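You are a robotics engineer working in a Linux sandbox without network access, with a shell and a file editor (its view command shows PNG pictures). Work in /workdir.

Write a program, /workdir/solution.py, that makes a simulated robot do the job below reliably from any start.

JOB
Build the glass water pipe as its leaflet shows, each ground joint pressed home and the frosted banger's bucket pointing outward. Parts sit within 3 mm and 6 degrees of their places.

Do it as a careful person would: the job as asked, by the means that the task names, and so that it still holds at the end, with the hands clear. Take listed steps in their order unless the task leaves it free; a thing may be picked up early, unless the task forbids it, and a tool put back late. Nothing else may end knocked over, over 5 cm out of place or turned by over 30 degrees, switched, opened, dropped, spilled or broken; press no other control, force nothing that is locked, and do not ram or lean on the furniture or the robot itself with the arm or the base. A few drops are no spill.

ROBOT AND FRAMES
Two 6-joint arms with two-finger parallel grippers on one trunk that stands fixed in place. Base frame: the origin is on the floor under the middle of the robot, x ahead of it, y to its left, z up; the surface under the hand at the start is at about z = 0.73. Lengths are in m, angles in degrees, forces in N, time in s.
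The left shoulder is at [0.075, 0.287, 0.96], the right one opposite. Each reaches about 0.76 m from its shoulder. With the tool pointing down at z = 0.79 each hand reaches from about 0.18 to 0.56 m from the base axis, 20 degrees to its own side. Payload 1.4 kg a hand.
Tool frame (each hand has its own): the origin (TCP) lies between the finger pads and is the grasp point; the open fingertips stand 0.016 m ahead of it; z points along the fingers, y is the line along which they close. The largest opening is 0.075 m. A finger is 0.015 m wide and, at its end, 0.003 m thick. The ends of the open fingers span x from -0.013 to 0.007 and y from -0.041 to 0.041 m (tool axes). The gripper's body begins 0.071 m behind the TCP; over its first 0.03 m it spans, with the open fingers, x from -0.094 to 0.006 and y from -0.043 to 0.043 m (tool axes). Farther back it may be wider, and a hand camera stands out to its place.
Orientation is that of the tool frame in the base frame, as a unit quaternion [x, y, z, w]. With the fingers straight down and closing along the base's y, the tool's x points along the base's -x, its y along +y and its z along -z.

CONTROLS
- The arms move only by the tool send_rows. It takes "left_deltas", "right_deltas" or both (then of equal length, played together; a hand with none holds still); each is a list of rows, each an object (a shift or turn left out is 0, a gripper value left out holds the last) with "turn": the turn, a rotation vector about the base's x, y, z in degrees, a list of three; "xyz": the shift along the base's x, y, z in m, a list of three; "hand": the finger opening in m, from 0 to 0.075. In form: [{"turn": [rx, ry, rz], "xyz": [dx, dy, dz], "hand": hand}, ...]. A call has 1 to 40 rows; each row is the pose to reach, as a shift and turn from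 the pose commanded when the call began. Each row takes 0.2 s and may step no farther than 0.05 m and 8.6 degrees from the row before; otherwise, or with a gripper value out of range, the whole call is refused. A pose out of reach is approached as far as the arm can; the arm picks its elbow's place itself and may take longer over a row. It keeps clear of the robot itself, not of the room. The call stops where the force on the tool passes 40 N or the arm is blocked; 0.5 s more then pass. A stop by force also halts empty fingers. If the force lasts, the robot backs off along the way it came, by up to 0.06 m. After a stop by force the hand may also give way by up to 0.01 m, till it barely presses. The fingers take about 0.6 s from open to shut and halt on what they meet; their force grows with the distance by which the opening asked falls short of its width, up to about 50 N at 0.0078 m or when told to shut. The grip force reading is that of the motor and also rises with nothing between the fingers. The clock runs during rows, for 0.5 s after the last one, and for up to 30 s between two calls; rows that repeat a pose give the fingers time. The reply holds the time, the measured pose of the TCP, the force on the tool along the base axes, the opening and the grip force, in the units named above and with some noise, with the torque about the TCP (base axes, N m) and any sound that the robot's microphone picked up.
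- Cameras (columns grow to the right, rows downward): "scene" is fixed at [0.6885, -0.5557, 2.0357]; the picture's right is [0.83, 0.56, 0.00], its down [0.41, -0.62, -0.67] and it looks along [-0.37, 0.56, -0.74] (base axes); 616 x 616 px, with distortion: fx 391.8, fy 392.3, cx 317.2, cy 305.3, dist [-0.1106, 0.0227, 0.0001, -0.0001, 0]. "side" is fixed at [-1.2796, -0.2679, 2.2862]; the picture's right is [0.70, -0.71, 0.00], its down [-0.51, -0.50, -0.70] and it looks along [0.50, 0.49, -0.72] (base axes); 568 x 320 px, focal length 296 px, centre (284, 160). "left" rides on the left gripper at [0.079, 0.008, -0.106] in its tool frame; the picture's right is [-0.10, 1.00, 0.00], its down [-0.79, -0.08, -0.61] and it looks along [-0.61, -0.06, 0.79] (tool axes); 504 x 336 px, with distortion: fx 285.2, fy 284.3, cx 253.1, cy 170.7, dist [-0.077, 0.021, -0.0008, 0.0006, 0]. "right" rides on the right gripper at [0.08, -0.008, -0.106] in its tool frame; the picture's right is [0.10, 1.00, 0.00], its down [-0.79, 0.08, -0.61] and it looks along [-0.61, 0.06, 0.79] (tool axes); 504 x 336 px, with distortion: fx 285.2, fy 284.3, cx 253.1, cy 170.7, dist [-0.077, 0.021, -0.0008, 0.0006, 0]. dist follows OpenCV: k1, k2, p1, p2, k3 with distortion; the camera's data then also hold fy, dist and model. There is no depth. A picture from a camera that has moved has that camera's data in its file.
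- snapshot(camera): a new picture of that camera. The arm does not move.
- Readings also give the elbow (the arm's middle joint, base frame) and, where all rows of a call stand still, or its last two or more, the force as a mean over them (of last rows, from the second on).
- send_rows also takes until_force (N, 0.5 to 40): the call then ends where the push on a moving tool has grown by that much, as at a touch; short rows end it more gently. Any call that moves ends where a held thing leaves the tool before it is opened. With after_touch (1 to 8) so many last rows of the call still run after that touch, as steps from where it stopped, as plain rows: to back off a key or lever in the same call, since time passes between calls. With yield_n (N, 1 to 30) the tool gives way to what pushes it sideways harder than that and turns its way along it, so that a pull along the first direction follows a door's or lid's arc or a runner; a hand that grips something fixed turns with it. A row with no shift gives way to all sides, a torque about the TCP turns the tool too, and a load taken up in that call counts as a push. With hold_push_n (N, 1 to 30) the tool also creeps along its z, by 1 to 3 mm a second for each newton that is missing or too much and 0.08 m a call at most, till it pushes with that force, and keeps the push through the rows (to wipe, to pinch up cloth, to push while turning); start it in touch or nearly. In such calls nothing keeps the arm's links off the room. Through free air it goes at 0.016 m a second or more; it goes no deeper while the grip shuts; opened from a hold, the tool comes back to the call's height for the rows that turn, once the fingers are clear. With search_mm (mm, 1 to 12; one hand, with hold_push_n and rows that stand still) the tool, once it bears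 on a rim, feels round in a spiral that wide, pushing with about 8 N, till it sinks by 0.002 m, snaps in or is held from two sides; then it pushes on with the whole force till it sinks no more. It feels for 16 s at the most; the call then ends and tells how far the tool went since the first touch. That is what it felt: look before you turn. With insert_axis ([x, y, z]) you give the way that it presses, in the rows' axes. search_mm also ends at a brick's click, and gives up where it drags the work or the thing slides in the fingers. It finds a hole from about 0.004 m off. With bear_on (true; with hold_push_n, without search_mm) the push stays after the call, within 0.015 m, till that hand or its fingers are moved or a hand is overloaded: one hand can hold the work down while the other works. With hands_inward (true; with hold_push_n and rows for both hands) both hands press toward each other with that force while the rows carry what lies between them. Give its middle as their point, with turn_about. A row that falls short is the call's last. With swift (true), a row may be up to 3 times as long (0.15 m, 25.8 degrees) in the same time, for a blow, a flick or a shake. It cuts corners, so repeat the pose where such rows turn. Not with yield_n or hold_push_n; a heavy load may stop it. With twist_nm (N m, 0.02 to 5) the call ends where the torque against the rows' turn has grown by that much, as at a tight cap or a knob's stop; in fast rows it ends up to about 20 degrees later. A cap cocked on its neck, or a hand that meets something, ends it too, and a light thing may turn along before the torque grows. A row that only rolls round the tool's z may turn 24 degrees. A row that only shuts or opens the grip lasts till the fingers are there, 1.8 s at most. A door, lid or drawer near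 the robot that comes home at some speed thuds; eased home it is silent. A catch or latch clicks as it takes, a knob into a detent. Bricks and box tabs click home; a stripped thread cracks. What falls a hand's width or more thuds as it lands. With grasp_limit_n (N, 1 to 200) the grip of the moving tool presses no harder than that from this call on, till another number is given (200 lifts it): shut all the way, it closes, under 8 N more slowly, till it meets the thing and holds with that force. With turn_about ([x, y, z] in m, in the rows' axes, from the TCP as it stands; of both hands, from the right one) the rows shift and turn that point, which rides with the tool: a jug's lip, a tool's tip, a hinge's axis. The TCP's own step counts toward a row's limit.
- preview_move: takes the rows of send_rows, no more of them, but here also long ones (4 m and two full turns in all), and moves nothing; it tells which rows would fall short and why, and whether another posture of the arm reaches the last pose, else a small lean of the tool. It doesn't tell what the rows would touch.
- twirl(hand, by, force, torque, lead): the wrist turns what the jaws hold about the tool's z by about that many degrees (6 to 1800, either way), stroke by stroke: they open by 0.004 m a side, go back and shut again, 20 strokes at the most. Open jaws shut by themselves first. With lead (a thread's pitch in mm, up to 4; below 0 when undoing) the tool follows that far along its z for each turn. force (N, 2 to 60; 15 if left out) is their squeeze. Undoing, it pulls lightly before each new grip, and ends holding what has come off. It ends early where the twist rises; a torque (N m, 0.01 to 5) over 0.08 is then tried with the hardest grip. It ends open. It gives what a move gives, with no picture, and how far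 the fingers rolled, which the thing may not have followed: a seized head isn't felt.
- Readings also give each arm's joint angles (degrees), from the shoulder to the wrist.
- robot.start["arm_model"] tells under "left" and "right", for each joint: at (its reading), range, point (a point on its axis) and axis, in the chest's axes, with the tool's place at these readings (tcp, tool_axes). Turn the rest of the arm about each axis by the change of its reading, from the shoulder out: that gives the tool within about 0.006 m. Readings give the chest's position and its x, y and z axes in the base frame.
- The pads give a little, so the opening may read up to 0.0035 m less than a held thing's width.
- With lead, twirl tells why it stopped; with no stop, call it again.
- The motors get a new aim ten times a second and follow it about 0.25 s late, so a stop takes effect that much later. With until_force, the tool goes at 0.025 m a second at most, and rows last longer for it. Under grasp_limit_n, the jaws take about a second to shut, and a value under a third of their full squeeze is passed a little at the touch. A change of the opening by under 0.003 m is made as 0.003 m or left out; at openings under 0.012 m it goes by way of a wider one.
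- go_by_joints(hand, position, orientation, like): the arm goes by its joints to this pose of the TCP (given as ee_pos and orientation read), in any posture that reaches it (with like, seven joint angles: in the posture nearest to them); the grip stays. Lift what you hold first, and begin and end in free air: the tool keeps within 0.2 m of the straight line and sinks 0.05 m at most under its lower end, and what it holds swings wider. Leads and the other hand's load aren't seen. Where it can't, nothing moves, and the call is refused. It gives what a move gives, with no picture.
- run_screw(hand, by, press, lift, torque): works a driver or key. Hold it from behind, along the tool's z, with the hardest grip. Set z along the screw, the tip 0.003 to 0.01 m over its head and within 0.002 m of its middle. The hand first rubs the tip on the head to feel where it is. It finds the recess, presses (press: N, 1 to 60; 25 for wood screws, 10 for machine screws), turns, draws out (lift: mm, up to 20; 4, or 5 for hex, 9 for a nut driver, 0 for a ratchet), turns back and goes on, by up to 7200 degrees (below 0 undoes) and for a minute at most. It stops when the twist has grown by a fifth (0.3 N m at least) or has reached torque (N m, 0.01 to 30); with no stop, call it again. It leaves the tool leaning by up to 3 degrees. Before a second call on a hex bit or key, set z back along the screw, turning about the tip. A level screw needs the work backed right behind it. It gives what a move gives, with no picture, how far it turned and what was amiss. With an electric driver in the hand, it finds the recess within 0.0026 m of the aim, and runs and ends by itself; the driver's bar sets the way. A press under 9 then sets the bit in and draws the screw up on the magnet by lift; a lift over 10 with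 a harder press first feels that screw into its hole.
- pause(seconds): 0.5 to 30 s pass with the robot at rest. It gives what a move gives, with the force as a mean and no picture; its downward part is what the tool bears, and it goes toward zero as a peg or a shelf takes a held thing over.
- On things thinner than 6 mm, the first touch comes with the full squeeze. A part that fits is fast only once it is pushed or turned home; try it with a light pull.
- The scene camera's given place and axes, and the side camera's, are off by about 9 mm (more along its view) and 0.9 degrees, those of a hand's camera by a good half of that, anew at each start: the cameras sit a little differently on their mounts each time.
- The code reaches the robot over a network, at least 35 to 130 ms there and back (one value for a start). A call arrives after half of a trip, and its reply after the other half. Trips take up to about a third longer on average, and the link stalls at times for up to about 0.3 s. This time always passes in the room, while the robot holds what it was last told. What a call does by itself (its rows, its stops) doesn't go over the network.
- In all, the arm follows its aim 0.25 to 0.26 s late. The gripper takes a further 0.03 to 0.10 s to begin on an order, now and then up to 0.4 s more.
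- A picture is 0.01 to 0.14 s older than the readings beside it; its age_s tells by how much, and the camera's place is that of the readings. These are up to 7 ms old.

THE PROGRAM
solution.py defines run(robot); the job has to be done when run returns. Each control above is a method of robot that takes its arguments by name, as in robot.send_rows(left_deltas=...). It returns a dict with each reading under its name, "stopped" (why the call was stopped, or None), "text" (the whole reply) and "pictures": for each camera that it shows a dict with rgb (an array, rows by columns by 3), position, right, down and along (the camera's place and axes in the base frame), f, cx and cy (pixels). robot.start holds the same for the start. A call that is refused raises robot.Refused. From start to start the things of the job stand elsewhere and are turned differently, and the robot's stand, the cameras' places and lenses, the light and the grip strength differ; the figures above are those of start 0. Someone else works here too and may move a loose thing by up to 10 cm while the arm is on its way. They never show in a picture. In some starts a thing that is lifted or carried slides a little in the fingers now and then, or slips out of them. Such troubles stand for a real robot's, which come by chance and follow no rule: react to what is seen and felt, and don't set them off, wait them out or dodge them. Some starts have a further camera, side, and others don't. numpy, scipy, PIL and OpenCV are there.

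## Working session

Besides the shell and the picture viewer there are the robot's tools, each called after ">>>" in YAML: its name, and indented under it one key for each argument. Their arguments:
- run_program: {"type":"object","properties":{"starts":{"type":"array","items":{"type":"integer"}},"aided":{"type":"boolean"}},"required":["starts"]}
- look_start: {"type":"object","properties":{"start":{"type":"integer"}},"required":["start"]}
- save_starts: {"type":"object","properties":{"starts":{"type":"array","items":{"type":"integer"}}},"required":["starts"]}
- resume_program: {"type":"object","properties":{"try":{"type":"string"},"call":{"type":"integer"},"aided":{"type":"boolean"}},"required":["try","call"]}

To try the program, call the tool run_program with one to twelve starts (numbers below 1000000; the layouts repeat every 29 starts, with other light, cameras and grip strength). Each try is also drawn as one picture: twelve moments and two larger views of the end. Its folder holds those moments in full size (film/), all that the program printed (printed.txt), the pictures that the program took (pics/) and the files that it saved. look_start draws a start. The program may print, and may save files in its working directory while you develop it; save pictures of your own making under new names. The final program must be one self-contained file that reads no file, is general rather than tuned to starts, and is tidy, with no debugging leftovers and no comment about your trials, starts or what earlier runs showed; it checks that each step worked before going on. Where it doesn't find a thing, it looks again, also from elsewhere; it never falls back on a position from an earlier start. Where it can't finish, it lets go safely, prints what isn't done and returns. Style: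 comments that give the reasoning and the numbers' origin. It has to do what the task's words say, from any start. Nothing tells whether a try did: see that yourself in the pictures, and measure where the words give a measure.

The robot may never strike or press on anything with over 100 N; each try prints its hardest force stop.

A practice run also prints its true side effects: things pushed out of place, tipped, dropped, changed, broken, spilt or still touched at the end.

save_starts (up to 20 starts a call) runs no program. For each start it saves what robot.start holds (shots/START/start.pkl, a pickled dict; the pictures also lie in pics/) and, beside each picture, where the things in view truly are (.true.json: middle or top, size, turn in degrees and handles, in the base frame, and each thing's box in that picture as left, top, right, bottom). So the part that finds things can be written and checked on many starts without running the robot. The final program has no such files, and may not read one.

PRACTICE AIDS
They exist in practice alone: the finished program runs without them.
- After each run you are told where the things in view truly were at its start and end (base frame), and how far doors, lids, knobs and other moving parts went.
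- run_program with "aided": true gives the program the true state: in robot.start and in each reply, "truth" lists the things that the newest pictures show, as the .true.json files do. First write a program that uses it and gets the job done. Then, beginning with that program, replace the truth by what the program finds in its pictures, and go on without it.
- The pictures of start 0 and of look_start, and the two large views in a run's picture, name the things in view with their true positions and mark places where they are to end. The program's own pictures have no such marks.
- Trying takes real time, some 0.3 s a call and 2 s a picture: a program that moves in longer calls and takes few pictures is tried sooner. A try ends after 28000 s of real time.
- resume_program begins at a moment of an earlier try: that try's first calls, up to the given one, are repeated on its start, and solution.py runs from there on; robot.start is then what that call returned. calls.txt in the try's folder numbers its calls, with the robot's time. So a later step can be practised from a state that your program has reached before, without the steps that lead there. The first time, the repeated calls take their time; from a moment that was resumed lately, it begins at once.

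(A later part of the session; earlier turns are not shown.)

```bash
cd /workdir && sed -n 150,345p src/50_world.py; cat > solution.py <<'E'
def run(robot):
    print(robot.start['text'][:700])
    robot.snapshot(camera='scene')
E
```

```text
    def sensitivity(self, size):
        out = np.zeros((6, size))
        joints = np.c_[np.cross(self.points, self.axes), self.axes].T
        whole = adjoint(self.shoulder)
        out[:, self.states][:, 6:] = np.c_[joints + whole @ self.for_zeros, whole, joints]
        return out

    @property
    def camera(self):
        return self.pose @ self.mount

    def camera_sensitivity(self, size):
        out = self.sensitivity(size)
        out[:, self.states][:, :6] = adjoint(self.camera)
        return out

    def finger_outline(self):
        rows = []
        for sign, outward, corners in FINGER_EDGES:
            corners = np.array(corners) * MM + (0, sign * self.opening / 2, 0)
            for a, b in zip(corners, corners[1:]):
                count = int(np.clip(length(b - a) / (2.5 * MM), 2, 8))
                rows += [np.r_[a + (k + 0.5) / count * (b - a), unit(b - a), outward] for k in range(count)]
        rows = np.array(rows) * np.tile((1, self.side, 1), 3)
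        return rows[:, :3], rows[:, 3:6], rows[:, 6:]


class World:
    """All poses and the arms' errors in one Kalman filter that is fed with outlines in pictures."""

    def __init__(self):
        self.arms = {1: Arm("left", 1, 0), -1: Arm("right", -1, 24)}
        shapes = dict(SHAPES, **{"base": BASE, "left rack": RACK, "right rack": RACK, "leaflet": LEAFLET})
        self.bodies = {name: Body(name, solids, 48 + 6 * k) for k, (name, solids) in enumerate(shapes.items())}
        self.base, self.racks = self.bodies["base"], {1: self.bodies["left rack"], -1: self.bodies["right rack"]}
        self.bench = None  # the kit's middle, which is where the base is first seen
        self.size = 48 + 6 * len(self.bodies)
        self.covariance = np.diag(np.r_[Arm.SPREAD, Arm.SPREAD, np.zeros(self.size - 48)] ** 2)
        self.nodes = list(self.arms.values()) + list(self.bodies.values())

    def known_bodies(self):
        return [body for body in self.bodies.values() if body.known]

    def seat(self, part):
        """Where the part belongs, turned like the base: that points the banger's bucket outward."""
        parent, foot, _ = SEATS[part.name]
        return frame(carry(self.bodies[parent].pose, np.array(foot) * MM), self.base.pose[:3, :3])

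    def in_socket(self, part):
        return part.parent is self.bodies[SEATS[part.name][0]]

    def holes(self, body):
        """The places that are made for a part, each as what has the hole and the part's pose in it."""
        if body.name in SEATS:
            rack, below = self.racks[SLOTS[body.name][0]], self.bodies[SEATS[body.name][0]]
            if not rack.lost:
                yield rack, rack.pose @ slot_pose(body.name)
            if not below.lost and below.rides_on(self.base):
                yield below, self.seat(body)

    def put(self, body, parent, pose, spread, about=None):
        """Start afresh with this body at pose."""
        body.parent, body.missed = parent, False
        body.local = pose if parent is None else inverse(parent.pose) @ pose
        self.covariance[body.states] = 0
        self.covariance[:, body.states] = 0
        self.loosen(body, spread, about)

    def loosen(self, body, spread, about=None):
        """Allow for a shift (mm) and a turn (degrees) in the frame about, or else upright about its middle."""
        about = frame(body.centre) if about is None else about
        root = adjoint(inverse(body.pose) @ about) * spread * np.repeat([MM, DEG], 3)
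        root[5] *= not body.round
        self.covariance[body.states, body.states] += root @ root.T

    def save(self):
        return self.covariance.copy(), [(node, vars(node).copy()) for node in self.nodes]

    def restore(self, saved):
        self.covariance = saved[0].copy()
        for node, state in saved[1]:
            vars(node).update(state)

    def age(self, arm):
        """A joint that has moved by a degree or so has forgotten where in its play it sat."""
        moved = np.inf if arm.q_seen is None else abs(arm.q - arm.q_seen)
        keep, arm.q_seen = 0.97 * np.exp(-moved / (1.5 * DEG)) * np.ones(6), arm.q
        play = np.arange(arm.states.stop - 6, arm.states.stop)
        self.covariance[play] *= keep[:, None]
        self.covariance[:, play] *= keep
        self.covariance[play, play] += (1 - keep ** 2) * Arm.PLAY ** 2
        arm.restore(arm.errors * np.r_[np.ones(18), keep], 0)

    def screens(self, arm):
        """Every solid that can hide a thing from this arm's camera, as (owner, solid, pose)."""
        other = self.arms[-arm.side]
        groups = ([(body, body.solids, body.pose) for body in self.bodies.values() if not body.lost]
                  + [(arm, *group) for group in arm.hand()] + [(other, *group) for group in other.whole()])
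        return [(owner, solid, pose) for owner, solids, pose in groups for solid in solids]

    def outlines(self, view, bodies, spacing=4):
        """Where the bodies show against another look, a point each spacing pixels:
        world points, pixels, outward normals, looks and the index of the body."""
        camera = view.arm.camera
        eye, found = camera[:3, 3], [np.zeros((0, 11))]
        for index, body in enumerate(bodies):
            for solid in body.solids:
                place = body.pose @ solid.pose
                ahead = carry(inverse(camera) @ place, solid.middle)
                if ahead[2] + solid.radius < 0.02 or np.hypot(*ahead[:2]) - 1.6 * solid.radius > 1.2 * ahead[2]:
                    continue
                step = spacing * max(length(ahead), 0.08) / view.focal * (1.5 if isinstance(solid, Block) else 1)
                points, along, outward = solid.outline(carry(inverse(place), eye), step)
                found.append(np.c_[carry(place, points), along @ place[:3, :3].T, outward @ place[:3, :3].T,
                                   np.tile((solid.look, index), (len(points), 1))])
        found = np.concatenate(found)
        pixels, normals, keep = view.normals(camera, found[:, :3], found[:, 3:6], found[:, 6:9])
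        points, pixels, normals, (looks, owners) = found[keep, :3], pixels[keep], normals[keep], found[keep, 9:].T.astype(int)
        rays = view.rays(camera, np.concatenate([pixels + by * normals for by in (0.4, 2.5, -1.5)]))
        keep, distance = np.ones(len(points), bool), length(points - eye) - 0.7 * MM
        for owner, solid, pose in self.screens(view.arm):
            beside, outside, inside = first_hit([solid], pose, eye, rays).reshape(3, -1)
            alike, own = looks == solid.look, owners == (bodies.index(owner) if owner in bodies else -1)
            keep &= np.where(alike & own, np.isinf(beside),
                             (np.minimum(outside, inside) > distance) & (np.isinf(outside) | ~alike))
        return points[keep], pixels[keep], normals[keep], looks[keep], owners[keep]

    def measure(self, view, bodies):
        """For each body in view and for the camera's own fingers: the outline (pixels, normals, looks), how
        a motion of the body against the camera shifts it, and how the states make that motion."""
        arm, terms = view.arm, {}
        points, pixels, normals, looks, owners = self.outlines(view, bodies)
        pieces = [(body, *(each[owners == k] for each in (points, pixels, normals, looks))) for k, body in enumerate(bodies)]
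        live = arm is self.arms[arm.side]
        if live:
            points, along, outward = arm.finger_outline()
            pixels, normals, keep = view.normals(arm.mount, points, along, outward)
            pieces.append((arm, carry(arm.pose, points[keep]), pixels[keep], normals[keep], np.full(keep.sum(), OTHER)))
        for body, points, *outline in pieces:
            if len(points) > 3:
                pull = view.gradients(arm.camera, points, outline[1])
                chain = body.sensitivity(self.size) - live * arm.camera_sensitivity(self.size)
                terms[view, body] = outline, np.c_[pull, np.cross(points, pull)], chain
        return terms

    def shown(self, views, body):
        """For each point in view on the outline of the body, and of all that it bears: is it there within 2 pixels?"""
        shown, family = [np.zeros(0, bool)], [each for each in self.bodies.values() if not each.lost and each.rides_on(body)]
        for view in views:
            _, pixels, normals, looks, _ = self.outlines(view, family)
            if len(pixels):
                shown.append(view.edges(pixels, normals, looks, 2)[1] > 0)
        return np.concatenate(shown)

    def agreement(self, views, body):
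        """The share of that outline that is there; low, too, where little of it is in view."""
        shown = self.shown(views, body)
        return shown.sum() / (len(shown) + 5)

    def fit(self, views, bodies):
        """Update from these views, seeking each outline within ever fewer pixels. An outline
        that still disagrees in the end belongs to something that has moved, and is left out."""
        saved = [node.save() for node in self.nodes]
        values, vectors = np.linalg.eigh(self.covariance)
        root = (vectors * np.sqrt(np.maximum(values, 0)))[:, values > 1e-14]
        step, information, widest = np.zeros(root.shape[1]), np.eye(root.shape[1]), np.inf
        for most in (45, 30, 18, 10, 5, 3):
            if most > 1.5 * widest:
                continue
            terms, widest = [], 0
            for view in views:
                for outline, slopes, chain in self.measure(view, bodies).values():
                    chain = chain @ root
                    reach = min(most, 8 + 4 * np.sqrt((slopes @ (chain @ chain.T) * slopes).sum(1).mean()))
                    misfit, trust = view.edges(*outline, int(reach))
                    widest = max(widest, reach)
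                    if most > 5 or ((abs(misfit) < most / 2) & (trust > 0)).mean() > 0.3:
                        terms.append((misfit, trust, slopes, chain, max(0.6, reach / 5)))
            start = step
            for _ in range(4):
                information, pull = np.eye(len(step)), -step
                for misfit, trust, slopes, chain, scale in terms:
                    left = misfit - slopes @ (chain @ (step - start))
                    # Neighbouring points share their errors: an outline counts as some 25 points at most.
                    weight = trust / (1 + (left / scale) ** 2) ** 1.5 / (scale ** 2 * (1 + len(left) / 25))
                    information = information + chain.T @ (slopes.T @ (weight[:, None] * slopes)) @ chain
                    pull = pull + chain.T @ (slopes.T @ (weight * left))
                step = step + np.linalg.solve(information, pull)
            change = root @ step
            for node, before in zip(self.nodes, saved):
                node.restore(before, change[node.states])
        self.covariance = root @ np.linalg.solve(information, root.T)
        return step @ step
```

>>> resume_program:
  try: "029_start6036"
  call: 415
  aided: true

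```text
start 6036: the program ran to its end; ended at 629 s after 1 calls; force stops 0; side effects: pipe stem is still touched; picture: runs/032_start6036/film.png
truly, at the start (base frame, m): honeycomb diffuser middle [0.408, 0.209, 0.757], turned -88.0 degrees; honeycomb diffuser middle [0.418, -0.293, 0.757], turned -102.0 degrees; banger liner middle [0.447, -0.16, 0.752], turned -102.0 degrees; bubble cap middle [0.433, -0.226, 0.771], turned -102.0 degrees; bowl lid middle [0.405, 0.277, 0.764], turned -88.0 degrees; long downstem middle [0.532, 0.214, 0.774], turned -88.0 degrees; reclaim catcher middle [0.568, -0.187, 0.771], turned -102.0 degrees; blue chamber middle [0.539, -0.319, 0.778], turned -102.0 degrees; small ash catcher middle [0.529, 0.282, 0.777], turned -88.0 degrees; frosted banger middle [0.503, -0.197, 0.765], turned -102.0 degrees; short downstem middle [0.491, 0.435, 0.741], turned 162.0 degrees; green chamber middle [0.527, 0.35, 0.778], turned -88.0 degrees; round bowl middle [0.467, 0.279, 0.762], turned -88.0 degrees; straight mouthpiece middle [0.554, -0.253, 0.787], turned -102.0 degrees; pipe base middle [0.498, 0.02, 0.772], turned -90.0 degrees; first bamboo rack middle [0.467, 0.279, 0.744], turned -88.0 degrees
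truly, at the end (base frame, m): honeycomb diffuser middle [0.482, 0.03, 0.871], turned -100.0 degrees; banger liner middle [0.464, -0.092, 0.881], turned -125.0 degrees; bubble cap middle [0.428, -0.227, 0.771], turned -101.0 degrees; bowl lid middle [0.405, 0.277, 0.764], turned -88.0 degrees; reclaim catcher middle [0.471, -0.048, 0.821], turned -73.0 degrees; blue chamber middle [0.483, 0.031, 0.835], turned -127.0 degrees; small ash catcher middle [0.495, 0.11, 0.852], turned -115.0 degrees; frosted banger middle [0.467, -0.072, 0.861], turned -99.0 degrees; short downstem middle [0.486, 0.434, 0.782], turned 159.0 degrees; green chamber middle [0.527, 0.35, 0.778], turned -88.0 degrees; round bowl middle [0.467, 0.279, 0.762], turned -88.0 degrees; straight mouthpiece middle [0.55, -0.25, 0.787], turned -101.0 degrees; first bamboo rack middle [0.467, 0.279, 0.744], turned -88.0 degrees; second bamboo rack middle [0.489, -0.239, 0.744], turned -101.0 degrees; pipe base middle [0.483, 0.031, 0.772], turned -99.0 degrees; pipe leaflet middle [0.747, 0.055, 0.863], turned -95.0 degrees
clock: 629.2
left_ee_pos: [0.4985, 0.4335, 0.7979]
left_orientation: [0.148, 0.967, -0.014, 0.206]
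left_contact_force: [-1.6, -0.8, -0.4]
left_torque: [0.01, 0.01, 0.03]
left_opening: 0.023
left_finger_force: 44.6
left_joint angles: [-18.3, 39.6, 0.0, 94.2, 25.5, 78.0, -33.5]
left_elbow: [0.2391, 0.3589, 1.163]
right_ee_pos: [0.2945, -0.4302, 1.0225]
right_orientation: [0.03, 0.976, 0.006, 0.215]
right_contact_force: [1.1, -0.2, 0.7]
right_torque: [-0.01, -0.01, -0.02]
right_opening: 0.0467
right_finger_force: 0.0
right_joint angles: [-33.0, -11.4, 0.0, 105.6, 64.5, 76.9, -27.0]
right_elbow: [0.033, -0.282, 1.219]
left joints allow a turn about the tool's z of: [80.0, -160.0]
chest position:
```

```bash
cd /workdir && grep -H "out of reach" runs/*/log.txt | cut -c1-260 | head -20; cat > solution.py <<'E'
import numpy as np
def show(tag,r):
    keys=('stops so','clock','left_','right_','chest','head','left joints','right joints','hardest press')
    print(tag,r.get('left_ee_pos'),r.get('left_mean force',r.get('left_contact_force')),r.get('left_joint angles'),'|',' | '.join(l for l in r['text'].split('\n') if not l.startswith(keys)),'stopped=',r.get('stopped'))
def run(robot):
    show('start',robot.start)
    show('pause',robot.pause(seconds=1.5))
    r=robot.preview_move(left_deltas=[dict(xyz=[0,0,-.004*k]) for k in range(1,6)]);print(list(r.keys()));show('preview down',r)
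    r=robot.preview_move(left_deltas=[dict(xyz=[0,0,.004*k]) for k in range(1,6)]);show('preview up',r)
    r=robot.send_rows(left_deltas=[dict(xyz=[0,0,0])]*3);show('zero rows',r)
    try:
        r=robot.go_by_joints(hand='left',position=r['left_ee_pos'],orientation=r['left_orientation'],like=r['left_joint angles']);show('by joints',r)
    except robot.Refused as e: print('refused',e)
    show('pause',robot.pause(seconds=1.0))
    r=robot.send_rows(left_deltas=[dict(hand=.03)]*5);show('open',r)
E
```

```text
runs/017_start1038/log.txt:  52   79.8       play r 35 F [-0.1  0.   0.5] op 75.0 right hand out of reach, approached as far as the arm can: row 32 (row 32: the arm would meet the other arm; short by 0.017 m and 3.0 degrees)
runs/017_start1038/log.txt:  54   85.6       play l 15 F [ 2.3 -1.2 -0.3] op 74.8 left hand out of reach, approached as far as the arm can: row 2 (row 2: the arm would meet the other arm; short by 0.015 m and 1.0 degrees)
runs/017_start1038/log.txt: 277  442.8       play r 2 F [-1.6 -1.9 -0.3] op 55.0 right hand out of reach, approached as far as the arm can: row 1 (row 1: the arm can't take that pose from this posture; short by 0.0 m and 3.0 degrees)
runs/018_start1067/log.txt: 188  289.4       play r 2 F [-2.3 -1.8 -0.5] op 56.2 right hand out of reach, approached as far as the arm can: row 1 (row 1: the arm can't take that pose from this posture; short by 0.0 m and 3.0 degrees)
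runs/018_start1067/log.txt: 385  563.6       play r 2 F [-0.4 -0.3 -0.3] op 42.8 right hand out of reach, approached as far as the arm can: row 1 (row 1: the arm can't take that pose from this posture; short by 0.0 m and 3.0 degrees)
runs/018_start1068/log.txt: 633  890.1       play l 1 F [-2.1  1.  -1.3] op 11.6 left hand out of reach, approached as far as the arm can: row 1 (row 1: joint 4 at its end (1 is at the shoulder); short by 0.003 m and 1.0 degrees)
runs/018_start1068/log.txt: 642  899.4       play l 5 F [ 1.4 -0.6  1.8] op 31.5 left hand out of reach, approached as far as the arm can: row 3 (row 3: joint 4 at its end (1 is at the shoulder); short by 0.01 m and 0.0 degrees)
```

>>> resume_program:
  try: "029_start6036"
  call: 302

```text
start 6036: the program ran to its end; ended at 465 s after 7 calls; force stops 0; side effects: none; picture: runs/033_start6036/film.png
truly, at the start (base frame, m): honeycomb diffuser middle [0.408, 0.209, 0.757], turned -88.0 degrees; honeycomb diffuser middle [0.418, -0.293, 0.757], turned -102.0 degrees; banger liner middle [0.447, -0.16, 0.752], turned -102.0 degrees; bubble cap middle [0.433, -0.226, 0.771], turned -102.0 degrees; bowl lid middle [0.405, 0.277, 0.764], turned -88.0 degrees; long downstem middle [0.532, 0.214, 0.774], turned -88.0 degrees; reclaim catcher middle [0.568, -0.187, 0.771], turned -102.0 degrees; blue chamber middle [0.539, -0.319, 0.778], turned -102.0 degrees; small ash catcher middle [0.529, 0.282, 0.777], turned -88.0 degrees; frosted banger middle [0.503, -0.197, 0.765], turned -102.0 degrees; short downstem middle [0.491, 0.435, 0.741], turned 162.0 degrees; green chamber middle [0.527, 0.35, 0.778], turned -88.0 degrees; round bowl middle [0.467, 0.279, 0.762], turned -88.0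 degrees; straight mouthpiece middle [0.554, -0.253, 0.787], turned -102.0 degrees; pipe base middle [0.498, 0.02, 0.772], turned -90.0 degrees; first bamboo rack middle [0.467, 0.279, 0.744], turned -88.0 degrees
truly, at the end (base frame, m): honeycomb diffuser middle [0.418, -0.293, 0.757], turned -102.0 degrees; banger liner middle [0.447, -0.16, 0.752], turned -102.0 degrees; bubble cap middle [0.433, -0.226, 0.771], turned -102.0 degrees; bowl lid middle [0.405, 0.277, 0.764], turned -88.0 degrees; long downstem middle [0.498, 0.1, 0.793], turned -109.0 degrees; reclaim catcher middle [0.498, -0.06, 0.821], turned -64.0 degrees; blue chamber middle [0.498, 0.02, 0.835], turned -118.0 degrees; small ash catcher middle [0.498, 0.1, 0.852], turned -106.0 degrees; frosted banger middle [0.498, -0.085, 0.861], turned -90.0 degrees; short downstem middle [0.491, 0.435, 0.741], turned 162.0 degrees; green chamber middle [0.527, 0.35, 0.778], turned -88.0 degrees; round bowl middle [0.467, 0.279, 0.762], turned -88.0 degrees; straight mouthpiece middle [0.554, -0.253, 0.787], turned -102.0 degrees; pipe base middle [0.498, 0.02, 0.772], turned -90.0 degrees; second bamboo rack middle [0.493, -0.24, 0.744], turned -102.0 degrees; pipe leaflet middle [0.747, 0.055, 0.863], turned -95.0 degrees
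start [0.4943, -0.0821, 0.8879] [-3.8, 2.9, 13.1] [39.3, 44.8, 0.0, 70.3, 27.5, 71.6, -49.2] | left hand out of reach, approached as far as the arm can: row 10 (row 10: the arm would meet the other arm; short by 0.005 m and 1.0 degrees) | heard: snap stopped= None
pause [0.4943, -0.0822, 0.8879] [-3.43, 2.56, 13.61] [39.3, 44.8, 0.0, 70.3, 27.5, 71.6, -49.2] |  stopped= None
['stopped', 'text', 'left hand would fall short', 'pictures']
preview down None None None | left hand would fall short: row 1, 2, 3, 4, 5 (row 1: the arm would meet the other arm; short by 0.004 m and 0.0 degrees; no clear posture reaches the last pose from here; it does with the tool turned by [1.0, 13.0, -7.0] degrees about the base axes) stopped= None
preview up None None None | every row is in reach stopped= None
zero rows [0.4943, -0.0822, 0.8879] [-3.19, 2.74, 13.55] [39.3, 44.8, 0.0, 70.2, 27.5, 71.6, -49.2] |  stopped= None
by joints [0.4954, -0.0833, 0.8925] [-2.9, 2.1, 1.1] [39.3, 44.5, 0.0, 70.1, 27.3, 71.7, -49.2] |  stopped= None
pause [0.4958, -0.0828, 0.8926] [-1.55, 1.22, 1.09] [39.3, 44.5, 0.0, 70.1, 27.3, 71.7, -49.2] |  stopped= None
open [0.4954, -0.0822, 0.8913] [0.37, 0.16, 0.39] [39.2, 44.5, 0.0, 70.4, 27.1, 71.7, -49.2] |  stopped= None
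```

```bash
cd /workdir; wc -l src/*.py; cat src/60_motion.py
```

```text
    21 src/00_head.py
   107 src/10_math.py
    93 src/20_kin.py
   136 src/30_solids.py
    67 src/40_kit.py
   345 src/50_world.py
   114 src/52_view.py
   358 src/55_plan.py
   108 src/60_motion.py
   256 src/65_eyes.py
   496 src/70_task.py
   617 src/90_network.py
  2718 total
# ----------------------------------------------------------------------------- moving

class Hands:
    """The robot's controls in terms of true tool poses.

    A joint comes to rest short of its aim by its friction and sag. Every move therefore
    changes the aim by as much as the joints have to change, which keeps that lag out of it."""

    def __init__(self, robot, world):
        self.robot, self.world, self.snaps = robot, world, 0
        self.note(robot.start)
        self.aim = {arm: arm.q for arm in world.arms.values()}
        for arm in world.arms.values():
            arm.reported_mount = inverse(arm.read) @ self.reported_camera(robot.start["pictures"][arm.name])

    @staticmethod
    def reported_camera(picture):
        axes = Rotation.from_matrix(np.c_[picture["right"], picture["down"], picture["along"]]).as_matrix()
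        return frame(picture["position"], axes)

    def note(self, reply):
        self.reply = reply
        self.snaps += "snap" in reply.get("text", "")
        for arm in self.world.arms.values():
            axes = Rotation.from_quat(reply[arm.name + "_orientation"]).as_matrix()
            arm.set_read(frame(reply[arm.name + "_ee_pos"], axes))
            arm.opening = reply[arm.name + "_opening"]

    def force(self, arm):
        """The force on the tool, as a mean where the last rows stood still."""
        return np.array(self.reply.get(arm.name + "_mean force", self.reply[arm.name + "_contact_force"]))

    def picture(self, arm):
        picture = self.robot.snapshot(camera=arm.name)["pictures"][arm.name]
        arm.set_read(self.reported_camera(picture) @ inverse(arm.reported_mount))
        self.world.age(arm)
        return View(arm, picture)

    def play(self, arm, aims, opening=None, **options):
        """Send the arm through these joint aims, a row each. Tells whether it got through them all."""
        fingers = {} if opening is None else {"hand": float(np.clip(opening, 0, 0.075))}
        for first in range(0, len(aims), 40):
            batch, start = np.array(aims[first:first + 40]), forward(arm.side, self.aim[arm])[0]
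            steps = [between(start, pose) for pose in forward(arm.side, batch)[0]]
            rows = [dict(fingers, xyz=shift.tolist(), turn=(rotvec / DEG).tolist()) for shift, rotvec in steps]
            try:
                self.note(self.robot.send_rows(**{arm.name + "_deltas": rows}, **options))
            except self.robot.Refused:
                return False
            # After a stop, or a row that fell short, the robot takes the pose where it is for its aim.
            if self.reply["stopped"] or "out of reach" in self.reply["text"]:
                self.aim.update({each: each.q for each in (self.aim if self.reply["stopped"] else [arm])})
                self.note(self.robot.pause(seconds=1.5))  # what has slipped out comes to rest, and the fingers shut
                return False
            self.aim[arm] = batch[-1]
        return True

    @staticmethod
    def paced(arm, along, stride):
        """Rows along these joint angles that step by stride at most, and by 7.5 degrees."""
        poses = forward(arm.side, along)[0]
        turns = length(rotvec_of(poses[1:, :3, :3] @ poses[:-1, :3, :3].swapaxes(1, 2)))
        time = np.r_[0, np.cumsum(np.maximum(length(np.diff(poses[:, :3, 3], axis=0)) / stride, turns / (7.5 * DEG)) + 1e-6)]
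        rows = np.linspace(0, time[-1], 2 + int(time[-1]))[1:]
        return list(np.transpose([np.interp(rows, time, angles) for angles in along.T]))

    def aim_for(self, arm, aim, stride=0.012, still=0):
        """Change the joints' aim and hold it for so many rows."""
        return self.play(arm, self.paced(arm, np.array([self.aim[arm], aim]), stride) + [aim] * still)

    def glide(self, arm, pose, stride=0.012, still=0):
        """Take the tool to a pose nearby along a straight line."""
        shift, rotvec = between(arm.pose, pose)
        shares = np.linspace(0, 1, 2 + int(length(shift) / 0.015 + length(rotvec) / 0.2))
        along = np.array([arm.reading_at(moved_by(arm.pose, share * shift, share * rotvec)) for share in shares])
        rows = self.paced(arm, along - along[0] + self.aim[arm], stride)
        return self.play(arm, rows + rows[-1:] * still)

    def settle(self, arm, pose, within=0.8 * MM, tries=3):
        """Correct until the tool is at pose; its height matters half as much. Tells whether the way was free:
        friction swallows up to 7 mm of a correction, and one that fails by more is taken back."""
        for _ in range(tries):
            aim, (shift, rotvec) = self.aim[arm], between(arm.pose, pose)
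            if length(shift * (1, 1, 0.5)) < within and length(rotvec) < 1.2 * DEG:
                break
            if not self.glide(arm, moved_by(arm.pose, shift, 0.8 * rotvec)):
                return False
            if length(between(arm.pose, pose)[0]) > max(0.7 * length(shift), 8 * MM):
                self.aim_for(arm, aim)
                return False
        return True

    def follow(self, arm, legs):
        """Play a route of the planner's: slowly where there is little room, with a halt at each corner."""
        rows, lag = [], self.aim[arm] - arm.q
        way = np.cumsum([0] + [length(along[-1] - along[0]) for along, _ in legs])
        for (along, room), begin, end in zip(legs, way, way[1:]):
            # After a long way the joints end up with another lag, which is best taken as none.
            share = np.linspace(begin, end, len(along))[:, None] / max(way[-1], 0.5)
            rows += self.paced(arm, along + (1 - share) * lag, np.clip(np.minimum(room[1:], room[:-1]), 0.012, 0.04))
            rows += rows[-1:]
        return self.play(arm, rows)

    def fingers(self, arm, opening, **options):
        """Five rows also cover the half second by which the gripper may begin late."""
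        return self.play(arm, [self.aim[arm]] * 5, opening, **options)
```

```bash
cd /workdir; cat src/70_task.py
```

```text
# ----------------------------------------------------------------------------- the job

# Tool place (of the left hand), heading and pitch, from which the cameras together see the bench twice over.
SURVEY = [((0.27, 0.18, 1.05), 0, 15), ((0.26, 0.42, 1.03), 0, 12), ((0.35, 0.42, 0.96), -45, 5)]
# Spots on the left half of the bench for a closer search from the side, which also sees behind things.
SEARCH = [(0.33, 0.16), (0.57, 0.16), (0.55, 0.42), (0.31, 0.42), (0.44, 0.27), (0.66, 0.30), (0.44, 0.03), (0.44, 0.55)]
GRIP_FORCE = 45  # N; holds against the hardest push
SOFT_FORCE = 10  # N; for the lid, which is rubber and loses its shape in a hard grip
MOST_TRIES = 6   # at any one part
SNAP_PUSH = 15   # N; the 11 or 12 at which a ground joint snaps, and what the joints' friction takes up
LIGHT_PUSH = 6   # N; settles a part that only drops in, and is just clear of the friction
TOUCH = 3.5      # N; more than the joints' friction shows in the force along z


class Setback(Exception):
    """A step did not come off. The part is then taken up anew from what the cameras show."""


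class Builder:
    def __init__(self, robot):
        self.world = World()
        self.hands = Hands(robot, self.world)
        self.eyes = Eyes(self.world, self.hands)
        self.planner = Planner(self.world)
        self.arms = list(self.world.arms.values())
        self.parts = [self.world.bodies[name] for name in SEATS]
        self.home, self.attempt = set(), frame()  # attempt: the tool pose that was last made for
        self.missed_in = {}  # the views that did not show a part as expected; they help to rule out a wrong pose

    # ---- getting about

    def other(self, arm):
        return self.world.arms[-arm.side]

    def load(self, arm):
        return next((part for part in self.parts if part.parent is arm), None)

    def go(self, arm, pose, opening=None):
        """Take the tool to a pose by a clear way, with the other arm parked if it is in that way."""
        if opening is not None and not self.set_opening(arm, opening):
            raise Setback("there is no room to move the fingers")
        legs, other = self.planner.route(arm, pose, -2 * MM), self.other(arm)
        if (legs is None or min(room.min() for _, room in legs) < 0.02) and not self.load(other) and self.park(other):
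            legs = self.planner.route(arm, pose, -2 * MM)
        if legs is None:
            raise Setback("there is no clear way")
        if not self.hands.follow(arm, legs):
            raise Setback("the arm was stopped on its way")

    def try_going(self, arm, pose):
        """Like go, for poses in the open that can be done without. Tells whether the arm got there."""
        legs = None if pose is None else self.planner.route(arm, pose, 0.015)
        return legs is not None and self.hands.follow(arm, legs)

    def set_opening(self, arm, opening):
        """Open or narrow empty fingers where nothing is between or beside them: here, higher up or else parked."""
        if abs(opening - arm.opening) < 3 * MM:  # the gripper makes no smaller change
            return True
        for pose in (arm.pose, shifted(arm.pose, 0.04 * UP), PARK[arm.side]):
            room = self.planner.room(arm, np.array([pose] * 5), np.linspace(arm.opening, opening, 5), sweep=())
            if room.min() > 0.012 and (pose is arm.pose or self.try_going(arm, pose)):
                return self.hands.fingers(arm, opening)
        return False

    def park(self, arm):
        """Tells whether the arm had to move for it."""
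        return length((arm.pose - PARK[arm.side])[:3, 3]) > 0.03 and self.try_going(arm, PARK[arm.side])

    def aim_at(self, arm, target, distance, **options):
        """Bring a free hand's camera to bear on the target. Tells whether there was a way to."""
        return self.set_opening(arm, 0.075) and self.try_going(arm, self.planner.viewpoint(arm, target, distance, **options))

    def glide(self, arm, pose, **options):
        if not self.hands.glide(arm, pose, **options):
            raise Setback("the arm was stopped")

    def settle(self, arm, pose, within):
        if not self.hands.settle(arm, pose, within):
            raise Setback("something is in the hand's way")

    # ---- finding the parts

    def survey(self, wanted):
        """Look over the bench from one place after another until all that is wanted has been found."""
        eyes, older, free = self.eyes, [], [arm for arm in self.arms if not self.load(arm)]
        for count, stop in enumerate(SURVEY + SEARCH):
            for arm in free:
                mirror = np.array([1, arm.side, 1])
                if stop in SURVEY:
                    place, yaw, pitch = stop
                    self.try_going(arm, frame(place * mirror, tool_axes(yaw * arm.side * DEG, pitch * DEG)))
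                    self.set_opening(arm, 0.075)
                else:
                    self.aim_at(arm, np.r_[stop, TABLE_Z + 0.02] * mirror, 0.27, unlike=[np.array([1.0, 0, -1])])
            views = eyes.look(*free)
            eyes.revise(older)
            eyes.find_fixtures(views, older)
            if count >= 2:
                eyes.fill_racks([part for part in self.parts if part.lost and part not in self.home], views + older)
                for body in [body for body in wanted if body.lost and body not in self.home]:
                    eyes.find(body, views + older, least=0.68 - 0.03 * count)
            older += frozen(views)
            if not any(body.lost for body in wanted):
                return True
        return False

    def examine(self, body):
        """Look at a body closely from two sides, or from up to four while its outline fits badly in any view.
        Tells whether it is there, or was found nearby."""
        older = self.missed_in.pop(body, [])
        for count in range(4):
            spot = body.centre
            sights = [spot - view.arm.camera[:3, 3] for view in older]
            for arm in sorted(self.arms, key=lambda arm: length(spot - SHOULDER[arm.side])):
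                if not self.load(arm) and self.aim_at(arm, spot, 0.12 + 1.4 * body.radius, unlike=sights, ignore=[body]):
                    views = self.eyes.look(arm)
                    body.missed = body.lost or not self.eyes.confirm(body, views)
                    if body.missed or body.parent is None and body.name in SEATS:
                        self.eyes.find(body, views + older)
                    older += frozen(views)
                    break
            if count and (body.lost or all(self.world.agreement([view], body) > 0.55 for view in older)):
                break
        return not body.lost

    def locate(self, body):
        """Make sure of where a body is that stands free, or that was not at its place."""
        for _ in range(2):
            if body.parent and not body.lost or body.known and self.examine(body):
                return
            if not self.survey([body]):
                break
        raise Setback("%s not found" % body.name)

    def expect(self, part, views):
        """Check that the views show the part, which may have moved a little with its rack or by itself."""
        support = part if part.parent is None else self.world.base if self.world.in_socket(part) else part.parent
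        if self.world.agreement(views, part) < 0.7 and self.eyes.refute(support, views):
            support.missed = True
        elif not self.eyes.confirm(part, views):
            part.missed = True
        self.missed_in = {part: frozen(views)} if part.lost else {}
        if part.lost:
            raise Setback("it is not where it was")

    # ---- handling

    def take(self, part, move):
        """Close the fingers on the part, correcting the aim by the hand's own camera as it comes nearer."""
        arm, world = move.arm, self.world
        self.attempt = part.pose @ move.grip
        self.go(arm, backed_off(part.pose @ move.grip), move.width + move.spare)
        self.expect(part, self.eyes.look(arm))
        shift, rotvec = between(self.attempt, part.pose @ move.grip)
        if length(shift) > 0.015 or length(rotvec) > 12 * DEG:
            raise Setback("it is not where the grip was planned for")
        self.settle(arm, backed_off(part.pose @ move.grip, BACK_OFF - 0.01), 2 * MM)
        self.glide(arm, part.pose @ move.grip, stride=0.01)
        for _ in range(2):
            self.eyes.look(arm)
            off = length(between(arm.pose, part.pose @ move.grip)[0])
            self.settle(arm, part.pose @ move.grip, 1 * MM)
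            if off < 5 * MM:
                break
        self.hands.fingers(arm, 0, grasp_limit_n=SOFT_FORCE if BLACK in part.looks else GRIP_FORCE)
        # The pads give by up to 3.5 mm, and the glass is not quite the round shape that it is taken for.
        if not -6 * MM < arm.opening - move.width < 2.5 * MM:
            self.let_go(arm, max(arm.opening, move.width))
            part.missed = not world.in_socket(part)
            raise Setback("the fingers did not close on it as planned")
        # The pads centre the part and square it to them; only its place and tilt along them remain as seen.
        shift, rotvec = between(frame(), inverse(arm.pose) @ part.pose @ move.grip)
        held = arm.pose @ frame(shift * (1, 0, 1), turn(rotvec * (0, 1, 0))) @ inverse(move.grip)
        world.put(part, arm, held, (1.5, 0.5, 1.5, 1.5, 2.5, 1.5), arm.pose)

    def let_go(self, arm, width):
        self.hands.fingers(arm, width + SPARE)
        self.hands.glide(arm, backed_off(arm.pose))

    def holds(self, part):
        """The thinnest stretch of any part is 8 mm across."""
        return isinstance(part.parent, Arm) and part.parent.opening > 5 * MM

    def watch(self, part, arms):
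        """Look at the part in the hand, which may have slid between the fingers or out of them."""
        if not self.holds(part):
            raise Setback("it slipped out of the fingers")
        held, views = part.local, self.eyes.look(*arms)
        self.eyes.confirm(part, views)
        if self.world.agreement(views, part) < 0.5:
            self.eyes.follow_swing(part, views)
        # The hand can make up for a small swing on the spot; after a large one it needs another grip.
        if length(between(held, part.local)[1]) > 25 * DEG:
            raise Setback("it has swung round in the fingers")
        return views

    def lower(self, part, goal, height):
        """Lower the part until it is this high over its goal, or meets something."""
        arm = part.parent
        for _ in range(15):
            left = min((part.pose - goal)[2, 3] - height, 0.02)
            if (left < 2 * MM or not self.hands.glide(arm, shifted(arm.pose, -left * UP), stride=0.005, still=3)
                    or self.hands.force(arm)[2] > TOUCH):
                break

    def set_down(self, part, goal):
        arm, self.attempt = part.parent, goal @ inverse(part.local)
        self.go(arm, shifted(self.attempt, 0.03 * UP))
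        for height in (0.015, 0.006):
            self.watch(part, [arm])
            self.hands.settle(arm, shifted(goal, height * UP) @ inverse(part.local), 2 * MM)
        self.lower(part, goal, -2 * MM)
        self.world.put(part, None, shifted(part.pose, (goal - part.pose)[2, 3] * UP), 2 * LYING)
        self.let_go(arm, arm.opening)

    def shove(self, part):
        """Push a loose part out of a corner in which the fingers cannot get round it."""
        stroke = None if part.parent else self.planner.stroke(part)
        if stroke is None:
            raise Setback("no grip on it is within reach")
        arm, first, last = stroke
        self.go(arm, backed_off(first), 0.0)
        self.glide(arm, first, stride=0.01)
        self.settle(arm, first, 2 * MM)
        part.missed = True
        self.hands.glide(arm, last, stride=0.004)
        self.glide(arm, backed_off(arm.pose))

    # ---- making a joint

    def over_seat(self, part, goal, shift):
        """The tool's pose that holds the part shifted from its seat as now known, with the spin of goal."""
        seat = self.world.seat(part)
        axes = seat if not part.round and self.faces_out(part, goal, 20) else goal
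        return frame(seat[:3, 3] + shift, axes[:3, :3]) @ inverse(part.local)

    def faces_out(self, part, pose, degrees):
        """Whether the banger's bucket points outward at this pose; a round part has no wrong way round."""
        return part.round or abs(wrapped(heading(pose[:3, 1]) - heading(self.world.base.pose[:3, 1]))) < degrees * DEG

    def miss(self, part):
        return (part.pose - self.world.seat(part))[:3, 3]

    def watch_joint(self, part, cameras):
        """Like watch. Tells whether the base is still there, as far as the cameras can say."""
        base = self.world.base
        base.missed = self.eyes.refute(base, self.watch(part, cameras))
        return not base.missed

    def present(self, part, goal, tried):
        """Hold the part 22 mm clear over its socket and bring the other hand's camera to watch from the side, and from
        another one than those tried. Gives the arms whose cameras see the joint: none if the base has gone."""
        arm, world = part.parent, self.world
        parent, _, depth = SEATS[part.name]
        height = (CLEAR_HEIGHTS[part.name] + 0.022) * UP
        self.go(arm, self.over_seat(part, goal, height))
        if not self.watch_joint(part, [arm]):
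            return []
        mouth = carry(world.seat(part), (depth + 5) * MM * UP)
        watching = self.aim_at(self.other(arm), mouth, 0.19, unlike=[mouth - arm.camera[:3, 3], UP] + tried,
                               ignore=[part, world.bodies[parent]], sweep=(0, -height, -height - BACK_OFF * arm.pose[:3, 2]))
        tried.append(mouth - self.other(arm).camera[:3, 3])
        return self.arms if watching else [arm]

    def line_up(self, part, goal, cameras, ledge, offset):
        """Bring the part to 4 mm over the ledge, down a funnel that narrows as the aim improves.
        Tells whether the base stayed in its place."""
        for _ in range(4):
            if not self.watch_joint(part, cameras):
                return False
            miss = self.miss(part) - offset
            aside = length(miss[:2])
            height = (CLEAR_HEIGHTS[part.name] if aside > 2.5 * MM and miss[2] > CLEAR_HEIGHTS[part.name] else ledge) + 4 * MM
            near = miss[2] < ledge + 12 * MM and aside < 2.5 * MM
            target = self.over_seat(part, goal, offset + (height + (0 if near else 4 * MM)) * UP)
            if not self.hands.settle(part.parent, target, 0.6 * MM) or near:
                break
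        return True

    def enter(self, part, goal, cameras, ledge, go):
        """Lower the part past a ledge into the socket, and tell whether it went in. If it lands on the rim, it is lifted
        and tried again, offset by the miss that the cameras show, or else to each side in turn, farther with each go."""
        arm, offset, snaps = part.parent, np.zeros(3), self.hands.snaps
        for attempt in range(5):
            if not self.line_up(part, goal, cameras, ledge, offset):
                break
            hovering = self.hands.aim[arm]
            self.lower(part, self.world.seat(part), max(ledge - 0.012, 0))
            self.watch(part, cameras)
            miss = self.miss(part)
            if miss[2] < ledge - min(6.5 * MM, ledge / 2) and length(miss[:2]) < 6 * MM or self.hands.snaps > snaps:
                return True
            self.eyes.doubt(self.world.base, 0.5)
            self.hands.aim_for(arm, hovering)
            self.glide(arm, shifted(arm.pose, 6 * MM * UP))
            side = turn((attempt + 4 * go) * 137.5 * DEG * UP)[:, 0] * (1.5 + 0.7 * go) * MM  # the golden angle spreads evenly
            offset = offset - 0.7 * miss * (1, 1, 0) if 1.2 * MM < length(miss[:2]) < 4 * MM and attempt % 2 == 0 else side
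        return False

    def withdraw(self, part):
        """Lift the part straight up by 25 mm, or for as far as it takes to get it out of its socket."""
        miss = self.miss(part)
        rise = CLEAR_HEIGHTS[part.name] + 0.02 - miss[2] if length(miss[:2]) < 0.02 else 0
        self.hands.glide(part.parent, shifted(part.parent.pose, max(rise, 0.025) * UP), stride=0.008)

    def insert(self, part, goal):
        """Get the part into its socket, with a fresh look for the base before another go. Gives the watching arms."""
        tried = []
        for go in range(3):
            cameras = self.present(part, goal, tried)
            if cameras and all(self.enter(part, goal, cameras, ledge, go) for ledge in LEDGES[part.name]):
                return cameras
            self.withdraw(part)
            self.park(part.parent)
            self.locate(self.world.base)
        raise Setback("its foot did not find the socket")

    def lags(self, part):
        return lag_per_newton(part.parent.points, part.parent.axes, part.pose[:3, 3])

    def press_home(self, part, goal, most):
        """Lower the part to its seat and press with growing force until the joint snaps home. Gives that force."""
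        arm, hands, snaps = part.parent, self.hands, self.hands.snaps
        if self.miss(part)[2] > 8 * MM:
            hands.glide(arm, self.over_seat(part, goal, 5 * MM * UP), stride=0.005, still=3)
        if hands.force(arm)[2] < TOUCH:
            self.lower(part, self.world.seat(part), -4 * MM)
        rest, lags = hands.aim[arm], self.lags(part)
        force = resting = hands.force(arm)[2]
        while hands.snaps == snaps and force < most - 1:
            force = min(force + 4, most)
            if not hands.aim_for(arm, rest + (force - resting) * lags, stride=0.003, still=3):
                break
        hands.aim_for(arm, arm.q, stride=0.008)  # aimed at where they are, the joints neither push nor pull
        return force

    def join(self, part, move, in_socket):
        """Make the joint, let go and check the result. A ground joint is home when it has been heard to snap,
        or else when it sits right after a second and firm push."""
        snaps, self.attempt = self.hands.snaps, move.goal @ move.grip
        cameras = [move.arm] if in_socket else self.insert(part, move.goal)
        force, most = 0, min(move.push, MOST_LAG / abs(self.lags(part)).max())
        # A part is only set in, for a new grip, where this one is too weak for the snap and would just rock the pipe,
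        # and where it is still turned aside: once it has snapped home, it cannot be turned.
        if most < SNAP_PUSH and not in_socket and part.name not in DROP_IN or not self.faces_out(part, part.pose, 4):
            self.lower(part, self.world.seat(part), 2 * MM)
        elif self.hands.snaps == snaps:
            force = self.press_home(part, move.goal, min(most, LIGHT_PUSH) if part.name in DROP_IN else most)
        self.eyes.doubt(self.world.base, 0.7)
        snapped = self.hands.snaps > snaps
        if not snapped and not (self.watch_joint(part, cameras) and self.at_seat(part)):
            raise Setback("it does not go down into its socket")
        self.leave_in_socket(part)
        views = self.eyes.look(*cameras)
        part.missed = not self.eyes.confirm(part, views) and not snapped
        if snapped or in_socket and force > FIRM_PUSH and self.sits_right(part):
            self.home.add(part)
        self.audit(views)

    def at_seat(self, part):
        """Whether the part is deep enough in its socket to stay there."""
        miss, depth = self.miss(part), SEATS[part.name][2] * MM
        return length(miss[:2]) < 6 * MM and abs(miss[2]) < depth - max(4 * MM, 0.35 * depth)

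    def put_in_socket(self, part):
        pose, seat = part.pose, self.world.seat(part)
        pose = frame(seat[:3, 3], swing(pose[:3, 2], seat[:3, 2]) @ pose[:3, :3])
        self.world.put(part, self.world.bodies[SEATS[part.name][0]], pose, 1.5 * IN_SOCKET, seat)

    def leave_in_socket(self, part):
        arm = part.parent
        self.put_in_socket(part)
        self.let_go(arm, arm.opening + 2 * MM)
        self.eyes.doubt(self.world.base, 0.3)

    def sits_right(self, part):
        """The job's own tolerance."""
        return (not part.lost and length(self.miss(part)) < 3 * MM and angle_between(part.pose[:3, 2], UP) < 6 * DEG
                and self.faces_out(part, part.pose, 6))

    def audit(self, views):
        """A part that only lies in its socket can be knocked askew again, for as long as nothing covers it."""
        for part in [part for part in self.parts if part in self.home and part.name in DROP_IN]:
            apart = np.array([(other.pose - part.pose)[:3, 3] for other in self.home])
            if not ((length(apart[:, :2]) < 0.02) & (apart[:, 2] > 0)).any():
                part.missed = self.eyes.refute(part, views)
                if not self.sits_right(part):
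                    self.home.remove(part)

    # ---- the leaflet's steps

    def recover(self, part):
        """Leave nothing in the hands and both arms parked."""
        arm = part.parent
        if self.holds(part) and self.at_seat(part):
            self.leave_in_socket(part)  # it may be fast already, and lifting it would lift the pipe
        for _ in range(3):
            if self.holds(part):
                try:
                    self.withdraw(part)
                    self.park(self.other(arm))
                    self.set_down(part, self.planner.put_down(part))
                except (Setback, ValueError):
                    self.planner.failed.append(self.attempt)
        if self.holds(part):
            self.lower(part, frame(TABLE_Z * UP), 0)  # onto whatever is below
        if isinstance(part.parent, Arm):
            self.let_go(arm, arm.opening)
            part.parent = part.local = None
        for arm in self.arms:
            self.park(arm)

    def settled_in(self, part):
        """Whether a part that only drops in lies right in its socket, on a closer look if need be."""
        if not self.sits_right(part):
            self.eyes.doubt(part, 4)
            self.examine(part)
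        return self.sits_right(part)

    def install(self, part):
        """One try at a part: by way of stopovers on the table if need be, and with a new grip for the push."""
        world = self.world
        for earlier in range(5):
            for body in (world.base, world.racks[SLOTS[part.name][0]]):
                if body.lost:
                    self.locate(body)
            self.locate(part)
            if part.parent is None and self.at_seat(part):
                self.put_in_socket(part)
            if world.in_socket(part) and part.name in DROP_IN and self.settled_in(part):
                self.home.add(part)
                return
            if part.lost:
                continue
            in_socket = world.in_socket(part) and part.name not in DROP_IN and self.faces_out(part, part.pose, 4)
            move = self.planner.next_move(part, SPARE, earlier) or self.planner.next_move(part, LEAST_SPARE, earlier)
            if move is None:
                self.shove(part)
                continue
            self.take(part, move)
            if not in_socket:
                self.glide(move.arm, shifted(move.arm.pose, LIFT * UP), stride=0.01)
            if move.to_seat:
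                self.join(part, move, in_socket)
                self.park(self.other(move.arm))
            else:
                self.watch(part, [move.arm])
                self.set_down(part, move.goal)
            if part in self.home:
                return
        raise Setback("it has not gone home")

    def pending(self):
        """What is left of the first step that is not complete."""
        steps = ([part for part in map(self.world.bodies.get, step) if part not in self.home] for step in STEPS)
        return next(filter(None, steps), [])

    def inspect(self):
        """Look the finished pipe over from both sides."""
        for arm in self.arms:
            self.aim_at(arm, carry(self.world.base.pose, (0, 0.07 * arm.side, 0.18)), 0.25, unlike=[UP])
        views = self.eyes.look(*self.arms)
        self.eyes.confirm(self.world.base, views)
        self.audit(views)

    def build(self):
        self.survey(list(self.world.bodies.values()))
        tries = dict.fromkeys(self.parts, 0)
        while any(tries[part] < MOST_TRIES for part in self.pending()):
            part = min(self.pending(), key=tries.get)
            tries[part] += 1
            try:
                self.install(part)
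            except (Setback, ValueError) as setback:  # the latter where a fit or a search has nothing to go on
                print("%s: %s" % (part.name, setback))
                self.planner.failed.append(self.attempt)
                self.recover(part)
            if not self.pending():
                self.inspect()

    def finish(self):
        for part in filter(None, map(self.load, self.arms)):
            self.recover(part)
        for arm in self.arms:
            self.park(arm)


def run(robot):
    builder = Builder(robot)
    try:
        builder.build()
    except Exception as error:  # even so the hands let go safely, and what is left undone is told
        print("Stopped: %r" % error)
    builder.finish()
    left = [part.name for part in builder.parts if part not in builder.home]
    print("Not done: " + ", ".join(left) if left else "The pipe is built.")
```

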